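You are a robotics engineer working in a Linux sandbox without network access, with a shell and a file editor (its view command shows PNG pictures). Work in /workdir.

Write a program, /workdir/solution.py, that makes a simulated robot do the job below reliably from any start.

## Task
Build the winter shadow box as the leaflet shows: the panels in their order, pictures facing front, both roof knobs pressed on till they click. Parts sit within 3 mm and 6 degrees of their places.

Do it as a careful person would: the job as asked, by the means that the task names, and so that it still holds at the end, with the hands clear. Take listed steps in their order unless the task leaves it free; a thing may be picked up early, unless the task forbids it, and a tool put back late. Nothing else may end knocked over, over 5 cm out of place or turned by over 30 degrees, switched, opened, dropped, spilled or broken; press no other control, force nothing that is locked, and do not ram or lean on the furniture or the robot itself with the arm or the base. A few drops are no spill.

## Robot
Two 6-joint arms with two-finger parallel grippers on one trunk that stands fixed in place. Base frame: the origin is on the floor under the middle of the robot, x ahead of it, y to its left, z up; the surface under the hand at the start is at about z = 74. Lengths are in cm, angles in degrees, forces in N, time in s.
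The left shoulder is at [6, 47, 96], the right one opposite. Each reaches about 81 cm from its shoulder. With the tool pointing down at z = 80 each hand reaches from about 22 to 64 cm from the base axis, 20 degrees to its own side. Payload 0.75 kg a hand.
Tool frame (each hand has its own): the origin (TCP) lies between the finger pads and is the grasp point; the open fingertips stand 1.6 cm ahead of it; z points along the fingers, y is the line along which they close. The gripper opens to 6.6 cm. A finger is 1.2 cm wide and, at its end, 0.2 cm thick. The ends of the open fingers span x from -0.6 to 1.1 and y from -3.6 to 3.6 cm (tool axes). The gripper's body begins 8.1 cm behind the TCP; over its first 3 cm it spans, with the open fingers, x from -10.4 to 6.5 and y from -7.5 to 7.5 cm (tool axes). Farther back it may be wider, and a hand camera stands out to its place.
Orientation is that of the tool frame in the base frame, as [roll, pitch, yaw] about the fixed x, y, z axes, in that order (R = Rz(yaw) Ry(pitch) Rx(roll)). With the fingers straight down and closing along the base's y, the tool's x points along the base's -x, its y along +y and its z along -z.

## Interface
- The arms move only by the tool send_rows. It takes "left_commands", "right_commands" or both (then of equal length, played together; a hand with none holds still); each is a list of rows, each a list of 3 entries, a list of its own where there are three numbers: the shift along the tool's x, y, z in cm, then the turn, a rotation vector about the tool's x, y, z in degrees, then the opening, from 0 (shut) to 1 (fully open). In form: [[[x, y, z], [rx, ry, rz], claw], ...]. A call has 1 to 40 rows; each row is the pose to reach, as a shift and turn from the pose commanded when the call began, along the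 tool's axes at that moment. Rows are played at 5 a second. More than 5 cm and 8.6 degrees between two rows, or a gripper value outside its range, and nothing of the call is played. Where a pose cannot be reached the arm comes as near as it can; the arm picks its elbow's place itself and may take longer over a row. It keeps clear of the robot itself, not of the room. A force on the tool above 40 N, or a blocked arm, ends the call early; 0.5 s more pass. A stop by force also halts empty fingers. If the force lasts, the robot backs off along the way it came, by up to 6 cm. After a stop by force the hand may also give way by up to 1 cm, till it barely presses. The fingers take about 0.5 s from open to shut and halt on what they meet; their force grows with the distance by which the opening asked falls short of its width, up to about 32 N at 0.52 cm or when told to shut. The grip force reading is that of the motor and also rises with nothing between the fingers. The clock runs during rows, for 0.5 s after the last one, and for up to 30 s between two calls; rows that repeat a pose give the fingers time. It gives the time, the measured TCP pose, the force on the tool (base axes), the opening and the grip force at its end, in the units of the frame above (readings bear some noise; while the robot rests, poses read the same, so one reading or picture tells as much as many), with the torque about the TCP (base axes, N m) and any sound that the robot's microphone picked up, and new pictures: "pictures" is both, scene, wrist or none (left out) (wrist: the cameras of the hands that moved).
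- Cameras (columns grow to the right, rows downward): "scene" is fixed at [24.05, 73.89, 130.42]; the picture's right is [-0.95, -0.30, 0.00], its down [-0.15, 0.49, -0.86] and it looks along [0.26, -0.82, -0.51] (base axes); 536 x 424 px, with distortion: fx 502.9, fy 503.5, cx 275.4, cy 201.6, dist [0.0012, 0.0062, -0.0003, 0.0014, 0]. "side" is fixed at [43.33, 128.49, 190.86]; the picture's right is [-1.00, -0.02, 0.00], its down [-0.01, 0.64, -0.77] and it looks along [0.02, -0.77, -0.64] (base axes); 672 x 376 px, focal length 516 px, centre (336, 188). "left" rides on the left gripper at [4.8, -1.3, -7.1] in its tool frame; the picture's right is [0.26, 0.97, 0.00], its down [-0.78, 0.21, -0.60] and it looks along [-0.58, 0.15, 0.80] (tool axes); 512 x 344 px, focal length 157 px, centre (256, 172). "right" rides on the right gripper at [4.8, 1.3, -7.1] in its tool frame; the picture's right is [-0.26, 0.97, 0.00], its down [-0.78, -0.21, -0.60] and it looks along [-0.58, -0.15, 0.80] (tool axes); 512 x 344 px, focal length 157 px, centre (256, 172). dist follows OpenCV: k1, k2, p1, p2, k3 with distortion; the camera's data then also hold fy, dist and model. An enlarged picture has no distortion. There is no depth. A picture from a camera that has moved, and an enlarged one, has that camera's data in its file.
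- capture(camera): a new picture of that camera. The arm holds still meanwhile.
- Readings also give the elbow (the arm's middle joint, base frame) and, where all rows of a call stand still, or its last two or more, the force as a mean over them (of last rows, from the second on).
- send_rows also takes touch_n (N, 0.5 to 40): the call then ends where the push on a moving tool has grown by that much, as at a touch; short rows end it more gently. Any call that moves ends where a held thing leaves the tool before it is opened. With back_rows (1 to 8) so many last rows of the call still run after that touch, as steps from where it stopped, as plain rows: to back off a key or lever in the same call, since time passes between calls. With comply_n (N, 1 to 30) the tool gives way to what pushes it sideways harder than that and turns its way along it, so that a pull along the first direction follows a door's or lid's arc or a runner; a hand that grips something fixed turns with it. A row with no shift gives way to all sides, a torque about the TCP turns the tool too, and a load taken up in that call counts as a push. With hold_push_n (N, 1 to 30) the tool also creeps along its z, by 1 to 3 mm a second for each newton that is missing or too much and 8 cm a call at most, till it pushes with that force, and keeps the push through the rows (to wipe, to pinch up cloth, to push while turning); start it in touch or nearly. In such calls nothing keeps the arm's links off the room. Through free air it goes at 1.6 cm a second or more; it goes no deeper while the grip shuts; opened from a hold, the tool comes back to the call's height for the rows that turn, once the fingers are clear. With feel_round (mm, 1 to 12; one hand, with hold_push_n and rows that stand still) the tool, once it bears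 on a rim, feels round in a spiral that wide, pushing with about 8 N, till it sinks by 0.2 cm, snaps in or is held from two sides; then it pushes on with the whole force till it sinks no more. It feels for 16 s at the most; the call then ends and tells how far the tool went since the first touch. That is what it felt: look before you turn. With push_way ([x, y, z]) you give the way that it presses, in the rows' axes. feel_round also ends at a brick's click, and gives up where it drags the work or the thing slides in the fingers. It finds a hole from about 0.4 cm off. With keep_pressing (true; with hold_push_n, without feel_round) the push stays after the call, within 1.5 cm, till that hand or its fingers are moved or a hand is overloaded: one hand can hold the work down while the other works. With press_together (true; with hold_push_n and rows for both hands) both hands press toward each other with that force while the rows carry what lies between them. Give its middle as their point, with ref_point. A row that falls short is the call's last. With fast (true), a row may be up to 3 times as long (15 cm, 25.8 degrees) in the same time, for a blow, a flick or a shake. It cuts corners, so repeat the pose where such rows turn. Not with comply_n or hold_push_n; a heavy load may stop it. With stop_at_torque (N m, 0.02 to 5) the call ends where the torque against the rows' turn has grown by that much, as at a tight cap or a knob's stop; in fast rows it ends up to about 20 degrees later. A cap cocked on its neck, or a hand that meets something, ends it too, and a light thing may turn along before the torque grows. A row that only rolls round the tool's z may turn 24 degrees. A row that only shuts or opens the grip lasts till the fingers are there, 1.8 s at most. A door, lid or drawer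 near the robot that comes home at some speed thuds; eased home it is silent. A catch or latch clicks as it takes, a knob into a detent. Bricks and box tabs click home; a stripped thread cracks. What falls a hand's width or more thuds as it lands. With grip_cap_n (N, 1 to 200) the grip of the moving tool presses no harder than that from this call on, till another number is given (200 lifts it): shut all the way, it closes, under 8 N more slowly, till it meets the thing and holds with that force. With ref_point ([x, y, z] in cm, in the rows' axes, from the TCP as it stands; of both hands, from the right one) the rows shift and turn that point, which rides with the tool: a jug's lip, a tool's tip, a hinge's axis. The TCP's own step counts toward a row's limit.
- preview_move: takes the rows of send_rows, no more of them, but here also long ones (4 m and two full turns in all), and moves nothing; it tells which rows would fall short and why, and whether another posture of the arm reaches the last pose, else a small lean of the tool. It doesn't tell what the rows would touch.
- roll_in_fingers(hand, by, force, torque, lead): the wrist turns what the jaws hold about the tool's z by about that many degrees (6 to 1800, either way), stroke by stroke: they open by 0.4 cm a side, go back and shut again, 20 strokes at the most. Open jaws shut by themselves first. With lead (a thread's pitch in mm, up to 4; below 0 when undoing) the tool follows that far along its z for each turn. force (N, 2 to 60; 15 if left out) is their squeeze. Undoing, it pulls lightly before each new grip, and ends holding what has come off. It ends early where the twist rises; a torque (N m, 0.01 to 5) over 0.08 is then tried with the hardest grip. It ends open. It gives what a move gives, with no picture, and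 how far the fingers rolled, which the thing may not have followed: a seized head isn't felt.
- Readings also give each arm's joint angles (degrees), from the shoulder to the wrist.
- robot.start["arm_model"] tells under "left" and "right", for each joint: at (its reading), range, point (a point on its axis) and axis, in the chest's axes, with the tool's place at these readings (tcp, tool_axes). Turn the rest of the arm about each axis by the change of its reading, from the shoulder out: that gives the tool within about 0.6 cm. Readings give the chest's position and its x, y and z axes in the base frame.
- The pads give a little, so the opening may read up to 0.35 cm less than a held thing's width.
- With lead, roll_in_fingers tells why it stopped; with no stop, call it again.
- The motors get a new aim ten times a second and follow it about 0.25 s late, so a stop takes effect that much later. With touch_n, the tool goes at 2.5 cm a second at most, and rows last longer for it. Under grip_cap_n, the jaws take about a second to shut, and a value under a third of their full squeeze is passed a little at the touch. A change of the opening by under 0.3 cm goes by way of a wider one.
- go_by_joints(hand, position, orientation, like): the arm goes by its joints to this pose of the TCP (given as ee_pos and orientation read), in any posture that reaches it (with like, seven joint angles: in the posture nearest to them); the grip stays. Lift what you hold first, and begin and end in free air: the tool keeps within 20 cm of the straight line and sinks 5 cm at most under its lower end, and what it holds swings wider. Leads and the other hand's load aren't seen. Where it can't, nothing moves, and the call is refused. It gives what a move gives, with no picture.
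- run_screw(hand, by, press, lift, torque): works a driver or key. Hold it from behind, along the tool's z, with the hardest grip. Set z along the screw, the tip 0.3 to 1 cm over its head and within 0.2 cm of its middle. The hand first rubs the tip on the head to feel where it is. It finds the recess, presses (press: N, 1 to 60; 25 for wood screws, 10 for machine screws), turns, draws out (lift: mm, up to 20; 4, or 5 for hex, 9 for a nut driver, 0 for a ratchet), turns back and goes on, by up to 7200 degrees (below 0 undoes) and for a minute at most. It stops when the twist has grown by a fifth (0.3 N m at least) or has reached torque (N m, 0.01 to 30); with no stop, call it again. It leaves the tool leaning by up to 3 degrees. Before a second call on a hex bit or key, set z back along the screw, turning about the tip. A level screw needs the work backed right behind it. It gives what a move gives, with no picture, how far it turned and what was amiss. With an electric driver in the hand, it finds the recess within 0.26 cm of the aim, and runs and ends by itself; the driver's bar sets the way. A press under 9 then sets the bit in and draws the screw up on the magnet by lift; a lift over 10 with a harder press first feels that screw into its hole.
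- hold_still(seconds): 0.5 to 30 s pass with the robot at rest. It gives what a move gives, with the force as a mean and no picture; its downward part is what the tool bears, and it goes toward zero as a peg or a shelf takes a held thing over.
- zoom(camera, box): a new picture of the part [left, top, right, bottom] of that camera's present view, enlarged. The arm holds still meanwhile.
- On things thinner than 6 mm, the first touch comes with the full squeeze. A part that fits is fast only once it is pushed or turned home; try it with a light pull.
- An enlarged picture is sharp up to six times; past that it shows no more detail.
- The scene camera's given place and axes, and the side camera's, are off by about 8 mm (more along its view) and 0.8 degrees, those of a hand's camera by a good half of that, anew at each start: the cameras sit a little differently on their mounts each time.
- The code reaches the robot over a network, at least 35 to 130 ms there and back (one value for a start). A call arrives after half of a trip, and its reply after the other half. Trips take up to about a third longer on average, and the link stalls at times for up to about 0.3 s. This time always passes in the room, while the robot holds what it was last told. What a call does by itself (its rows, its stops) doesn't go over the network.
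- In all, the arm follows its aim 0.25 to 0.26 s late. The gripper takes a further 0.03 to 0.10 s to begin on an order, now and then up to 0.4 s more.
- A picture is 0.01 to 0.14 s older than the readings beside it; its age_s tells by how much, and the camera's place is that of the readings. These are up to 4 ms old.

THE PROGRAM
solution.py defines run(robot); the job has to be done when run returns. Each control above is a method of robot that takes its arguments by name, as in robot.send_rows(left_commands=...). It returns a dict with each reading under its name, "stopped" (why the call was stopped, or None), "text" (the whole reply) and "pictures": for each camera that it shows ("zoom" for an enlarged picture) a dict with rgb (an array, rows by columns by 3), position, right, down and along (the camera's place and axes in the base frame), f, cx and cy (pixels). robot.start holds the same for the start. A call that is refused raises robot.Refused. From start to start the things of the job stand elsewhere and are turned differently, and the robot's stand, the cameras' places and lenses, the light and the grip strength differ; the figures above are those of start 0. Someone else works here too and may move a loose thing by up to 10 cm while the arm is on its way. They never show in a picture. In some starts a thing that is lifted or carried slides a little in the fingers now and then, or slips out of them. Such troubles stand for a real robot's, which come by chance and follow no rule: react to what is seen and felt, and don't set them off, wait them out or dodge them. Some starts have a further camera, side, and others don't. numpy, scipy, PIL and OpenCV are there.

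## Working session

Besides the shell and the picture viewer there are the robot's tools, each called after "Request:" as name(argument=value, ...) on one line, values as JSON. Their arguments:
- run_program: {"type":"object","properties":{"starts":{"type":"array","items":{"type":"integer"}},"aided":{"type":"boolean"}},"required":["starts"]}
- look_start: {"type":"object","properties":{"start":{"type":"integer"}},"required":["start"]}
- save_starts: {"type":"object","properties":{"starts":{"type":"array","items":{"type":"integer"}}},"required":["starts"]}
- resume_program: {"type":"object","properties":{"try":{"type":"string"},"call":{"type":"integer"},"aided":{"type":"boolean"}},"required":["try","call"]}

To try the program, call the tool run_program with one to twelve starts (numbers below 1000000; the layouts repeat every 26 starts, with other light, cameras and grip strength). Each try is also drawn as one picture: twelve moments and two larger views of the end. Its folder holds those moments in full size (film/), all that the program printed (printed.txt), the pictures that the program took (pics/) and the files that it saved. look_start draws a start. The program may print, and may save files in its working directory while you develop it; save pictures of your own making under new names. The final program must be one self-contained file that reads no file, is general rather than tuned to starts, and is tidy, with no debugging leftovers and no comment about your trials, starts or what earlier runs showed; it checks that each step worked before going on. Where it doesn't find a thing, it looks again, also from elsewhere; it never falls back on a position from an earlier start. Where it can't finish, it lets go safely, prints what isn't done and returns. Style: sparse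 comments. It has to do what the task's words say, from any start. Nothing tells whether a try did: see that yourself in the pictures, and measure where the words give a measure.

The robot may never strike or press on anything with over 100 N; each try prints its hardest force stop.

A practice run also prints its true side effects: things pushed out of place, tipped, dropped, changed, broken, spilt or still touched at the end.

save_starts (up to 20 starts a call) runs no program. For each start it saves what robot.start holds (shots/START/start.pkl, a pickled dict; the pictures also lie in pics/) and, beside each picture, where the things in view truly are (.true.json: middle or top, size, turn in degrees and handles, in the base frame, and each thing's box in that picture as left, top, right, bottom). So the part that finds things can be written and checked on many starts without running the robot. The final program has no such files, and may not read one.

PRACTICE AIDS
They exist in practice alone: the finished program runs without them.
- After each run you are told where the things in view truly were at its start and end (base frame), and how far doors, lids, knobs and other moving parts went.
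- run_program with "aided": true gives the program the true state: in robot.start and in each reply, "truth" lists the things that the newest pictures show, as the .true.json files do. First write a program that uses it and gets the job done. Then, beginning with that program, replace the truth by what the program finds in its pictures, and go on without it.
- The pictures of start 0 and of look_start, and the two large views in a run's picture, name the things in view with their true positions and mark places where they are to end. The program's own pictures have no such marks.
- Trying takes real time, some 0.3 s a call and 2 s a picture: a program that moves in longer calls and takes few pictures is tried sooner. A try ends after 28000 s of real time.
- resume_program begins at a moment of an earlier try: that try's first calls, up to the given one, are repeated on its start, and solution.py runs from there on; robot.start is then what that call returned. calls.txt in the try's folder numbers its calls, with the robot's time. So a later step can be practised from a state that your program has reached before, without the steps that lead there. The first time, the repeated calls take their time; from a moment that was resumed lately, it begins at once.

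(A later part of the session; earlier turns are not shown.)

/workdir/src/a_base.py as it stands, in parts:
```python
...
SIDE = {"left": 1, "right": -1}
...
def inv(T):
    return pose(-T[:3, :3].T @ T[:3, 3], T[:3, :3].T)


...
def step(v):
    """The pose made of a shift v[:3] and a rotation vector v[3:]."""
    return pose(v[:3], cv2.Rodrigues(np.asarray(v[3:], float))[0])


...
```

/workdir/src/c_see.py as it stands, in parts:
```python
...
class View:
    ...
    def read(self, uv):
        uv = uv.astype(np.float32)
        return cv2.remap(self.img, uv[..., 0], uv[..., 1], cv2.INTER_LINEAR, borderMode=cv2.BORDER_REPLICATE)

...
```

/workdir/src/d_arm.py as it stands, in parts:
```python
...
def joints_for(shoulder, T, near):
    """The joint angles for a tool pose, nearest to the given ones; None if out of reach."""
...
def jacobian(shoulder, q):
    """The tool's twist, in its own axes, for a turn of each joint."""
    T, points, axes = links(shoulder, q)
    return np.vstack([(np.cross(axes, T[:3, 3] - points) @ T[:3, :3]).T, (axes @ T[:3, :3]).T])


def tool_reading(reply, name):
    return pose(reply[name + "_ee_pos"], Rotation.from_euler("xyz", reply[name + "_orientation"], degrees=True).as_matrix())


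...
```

```bash
cd /workdir && cat > t15.py <<'E'
import pickle,numpy as np,glob
exec(open('src/a_base.py').read()); exec(open('src/b_shapes.py').read()); exec(open('src/c_see.py').read()); exec(open('src/d_arm.py').read())
np.set_printoptions(precision=2,suppress=True,linewidth=200)
rows=[]
for run in ['010_start2','010_start3','010_start4','009_start2']:
    L=pickle.load(open(f'runs/{run}/log.pkl','rb')); st=L[0][2]
    for h,sd in SIDE.items():
        sh=np.array(st['chest position'])+st['arm_model'][h]['point'][1]; aim=tool_reading(st,h); D=[];Tq=[]
        for n,k,r in L[1:]:
            if n!='send_rows' or h+'_commands' not in k: continue
            if r['stopped']: break
            a=k[h+'_commands'][-1]; aim=aim@step(np.r_[a[0],np.radians(a[1])])
            a=r[h+'_joint angles']; q0=np.radians([-sd*a[0],a[1]-78.7,a[3]-11.3,-sd*a[4],a[5],-sd*a[6]])
            T=tool_reading(r,h); q=joints_for(sh,T,q0); qc=joints_for(sh,aim,q)
            J=jacobian(sh,q); J=np.vstack([T[:3,:3]@J[:3]/100,T[:3,:3]@J[3:]])
            rows.append((run,h,J,np.degrees(qc-q),np.array(r[h+'_force']),np.array(r[h+'_torque']),np.degrees(q)))
for run in ['010_start2','010_start3','010_start4']:
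  for h in SIDE:
    R=[r for r in rows if r[0]==run and r[1]==h]
    for name,M in (('full',lambda J:np.linalg.inv(J.T)[:3]),('lsq',lambda J:np.linalg.pinv(J[:3].T))):
        A=np.concatenate([-np.c_[M(r[2])*r[3],M(r[2])] for r in R]); y=np.concatenate([r[4] for r in R])
        k=np.linalg.lstsq(A,y,rcond=None)[0]; print(run,h,name,k,'res',np.std(A@k-y).round(2),np.std(y).round(2))
for r in rows[60:75]: print(r[3],r[4],r[5],(-r[2].T@np.r_[r[4],r[5]]),(-r[2][:3].T@r[4]))
E
python3 t15.py
```

```text
010_start2 left full [ 1.99  2.06  3.01 -1.86 -1.23  0.9   0.03 -1.09 -1.14 -0.49 -0.8   0.33] res 3.37 7.12
010_start2 left lsq [ 3.02  2.4   7.9   5.54  5.82  0.    0.78 -0.74  2.2  -3.87 -2.04  0.  ] res 2.73 7.12
010_start2 right full [ 0.86  1.47  2.41  1.58  0.1  -0.89 -0.94 -0.51 -0.75  2.4  -0.39  1.38] res 4.41 7.27
010_start2 right lsq [ 1.5   2.35  8.06 -0.19  4.12  0.   -0.54 -0.17  1.68  0.24 -1.45  0.  ] res 4.16 7.27
010_start3 left full [ 1.08  1.4   2.59  0.06 -1.    0.2   0.09 -0.41 -1.45 -0.38 -0.65 -0.04] res 3.99 7.02
010_start3 left lsq [ 1.93  2.05  5.97  4.44  6.11  0.   -0.15 -2.22  2.38 -2.17 -3.79  0.  ] res 3.26 7.02
010_start3 right full [ 1.06  1.97  3.01  2.24  0.04 -1.35 -0.47 -0.18 -0.77  1.74 -0.36  0.85] res 3.91 7.89
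010_start3 right lsq [ 0.76  2.89  7.97 -1.75  4.63 -0.   -0.1  -0.37  1.74 -0.46 -2.06  0.  ] res 3.7 7.89
010_start4 left full [ 2.33  2.14  3.36 -0.53 -2.2   0.26  0.27 -0.7  -1.84 -0.62 -1.39 -0.11] res 4.16 7.39
010_start4 left lsq [ 6.68  2.45  8.49  5.88  8.5  -0.    0.25 -1.09  1.63 -2.1  -1.89  0.  ] res 2.95 7.39
010_start4 right full [ 1.81  1.87  2.66 -1.39 -2.55  0.63  0.21 -0.19 -0.31  0.29 -0.15 -0.32] res 4.12 7.72
010_start4 right lsq [ 1.43  2.57  7.45  1.84  6.3  -0.   -0.09  0.14  1.33 -0.33 -0.39  0.  ] res 4.56 7.72
[-0.09  0.86  0.    0.24  0.   -0.24] [1.6 1.4 6.4] [-0.33  0.22  0.16] [ 0.2   2.88  2.51 -0.28  0.39  0.02] [ 0.36  3.28  2.91 -0.36  0.81  0.  ]
[ 0.07  0.85  0.05  0.13  0.14 -0.32] [3.  0.6 6.3] [-0.2   0.27  0.27] [ 0.92  3.07  2.53 -0.15  0.46  0.08] [ 1.19  3.39  2.85 -0.23  0.88  0.  ]
[ 0.04  0.62  0.12  0.45  0.09 -0.55] [-2.6 -5.1  1.6] [ 0.16 -0.16 -0.13] [ 0.23  0.48 -1.22  0.16 -0.51 -0.02] [ 0.1   0.25 -1.44  0.21 -0.77  0.  ]
[-0.02 -1.44 -0.37 -0.32  0.06  0.59] [-0.8  1.7 -8.2] [ 0.3  -0.21 -0.19] [-0.57 -3.62 -2.23  0.15 -0.06 -0.05] [-0.76 -3.98 -2.6   0.26 -0.46  0.  ]
[ 0.17 -0.05 -0.16 -0.57  0.66  0.03] [9.  7.6 2.1] [ 0.35 -0.29 -0.01] [-0.39  0.15  3.79  0.08  2.82 -0.11] [-0.4  -0.3   3.35  0.15  2.38  0.  ]
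[ 0.19 -0.71  0.31  0.59 -0.14 -0.11] [ 9.2 -6.5  2. ] [0.09 0.37 0.07] [0.42 0.39 3.81 0.22 1.87 0.04] [0.49 0.75 4.18 0.1  2.23 0.  ]
[-0.02 -0.64  0.2   0.47  0.1  -0.27] [ 7.6 -6.   0.1] [0.18 0.12 0.02] [0.55 0.02 2.94 0.13 1.72 0.01] [0.57 0.21 3.14 0.21 1.92 0.  ]
[-0.31  0.8  -0.42  0.6  -0.06 -0.29] [-7.1  7.8 -6.9] [-0.09  0.07 -0.08] [-0.72 -1.3  -4.21 -0.08 -2.49 -0.02] [-0.8  -1.3  -4.21 -0.2  -2.49  0.  ]
[-0.18 -0.89  0.2   1.12 -0.66 -1.17] [11.5 -4.2 -0.5] [-0.1   0.24 -0.27] [-0.61 -0.81  2.93  0.58  1.32  0.01] [-0.88 -0.61  3.13  0.56  1.7   0.  ]
[-0.72 -0.08 -0.78  0.63  0.57 -0.37] [ 3.   0.8 -8.3] [-0.33 -0.21 -0.05] [-0.53 -1.84 -1.94 -0.17  0.47  0.01] [-0.58 -2.21 -2.31 -0.29  0.1   0.  ]
[ 0.17  0.53 -0.73  0.5  -0.38 -0.59] [-14.3   4.1   1.4] [ 0.12  0.12 -0.21] [ 2.17 -0.46 -4.05 -0.63 -3.06 -0.1 ] [ 1.96 -0.3  -3.9  -0.47 -2.84  0.  ]
[-0.16  0.49 -0.64  0.35 -0.26 -0.14] [-14.1   6.    2. ] [ 0.08  0.31 -0.3 ] [ 1.43 -0.64 -4.31 -0.82 -3.2  -0.06] [ 1.13 -0.32 -3.99 -0.71 -2.78  0.  ]
[-0.06  0.49  0.39 -0.04 -0.65 -0.02] [0.9 1.3 4.4] [ 0.08  0.3  -0.27] [-0.58  2.07  1.14  0.14 -0.23 -0.05] [-0.85  2.38  1.45  0.25  0.17  0.  ]
[-0.02  0.44  0.37  0.14 -0.33 -0.04] [-3.6  2.1  5.1] [ 0.22 -0.38  0.15] [-0.11  2.54  0.54 -0.05 -0.31 -0.1 ] [ 0.04  2.26  0.26  0.17 -0.72  0.  ]
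[-0.05 -1.94 -0.06  0.44 -0.39 -0.08] [-1.7  0.3 -8.2] [-0.11 -0.33  0.24] [ 0.1  -4.14 -2.67 -0.75  0.09  0.01] [ 0.34 -4.49 -3.01 -0.84 -0.32  0.  ]
```

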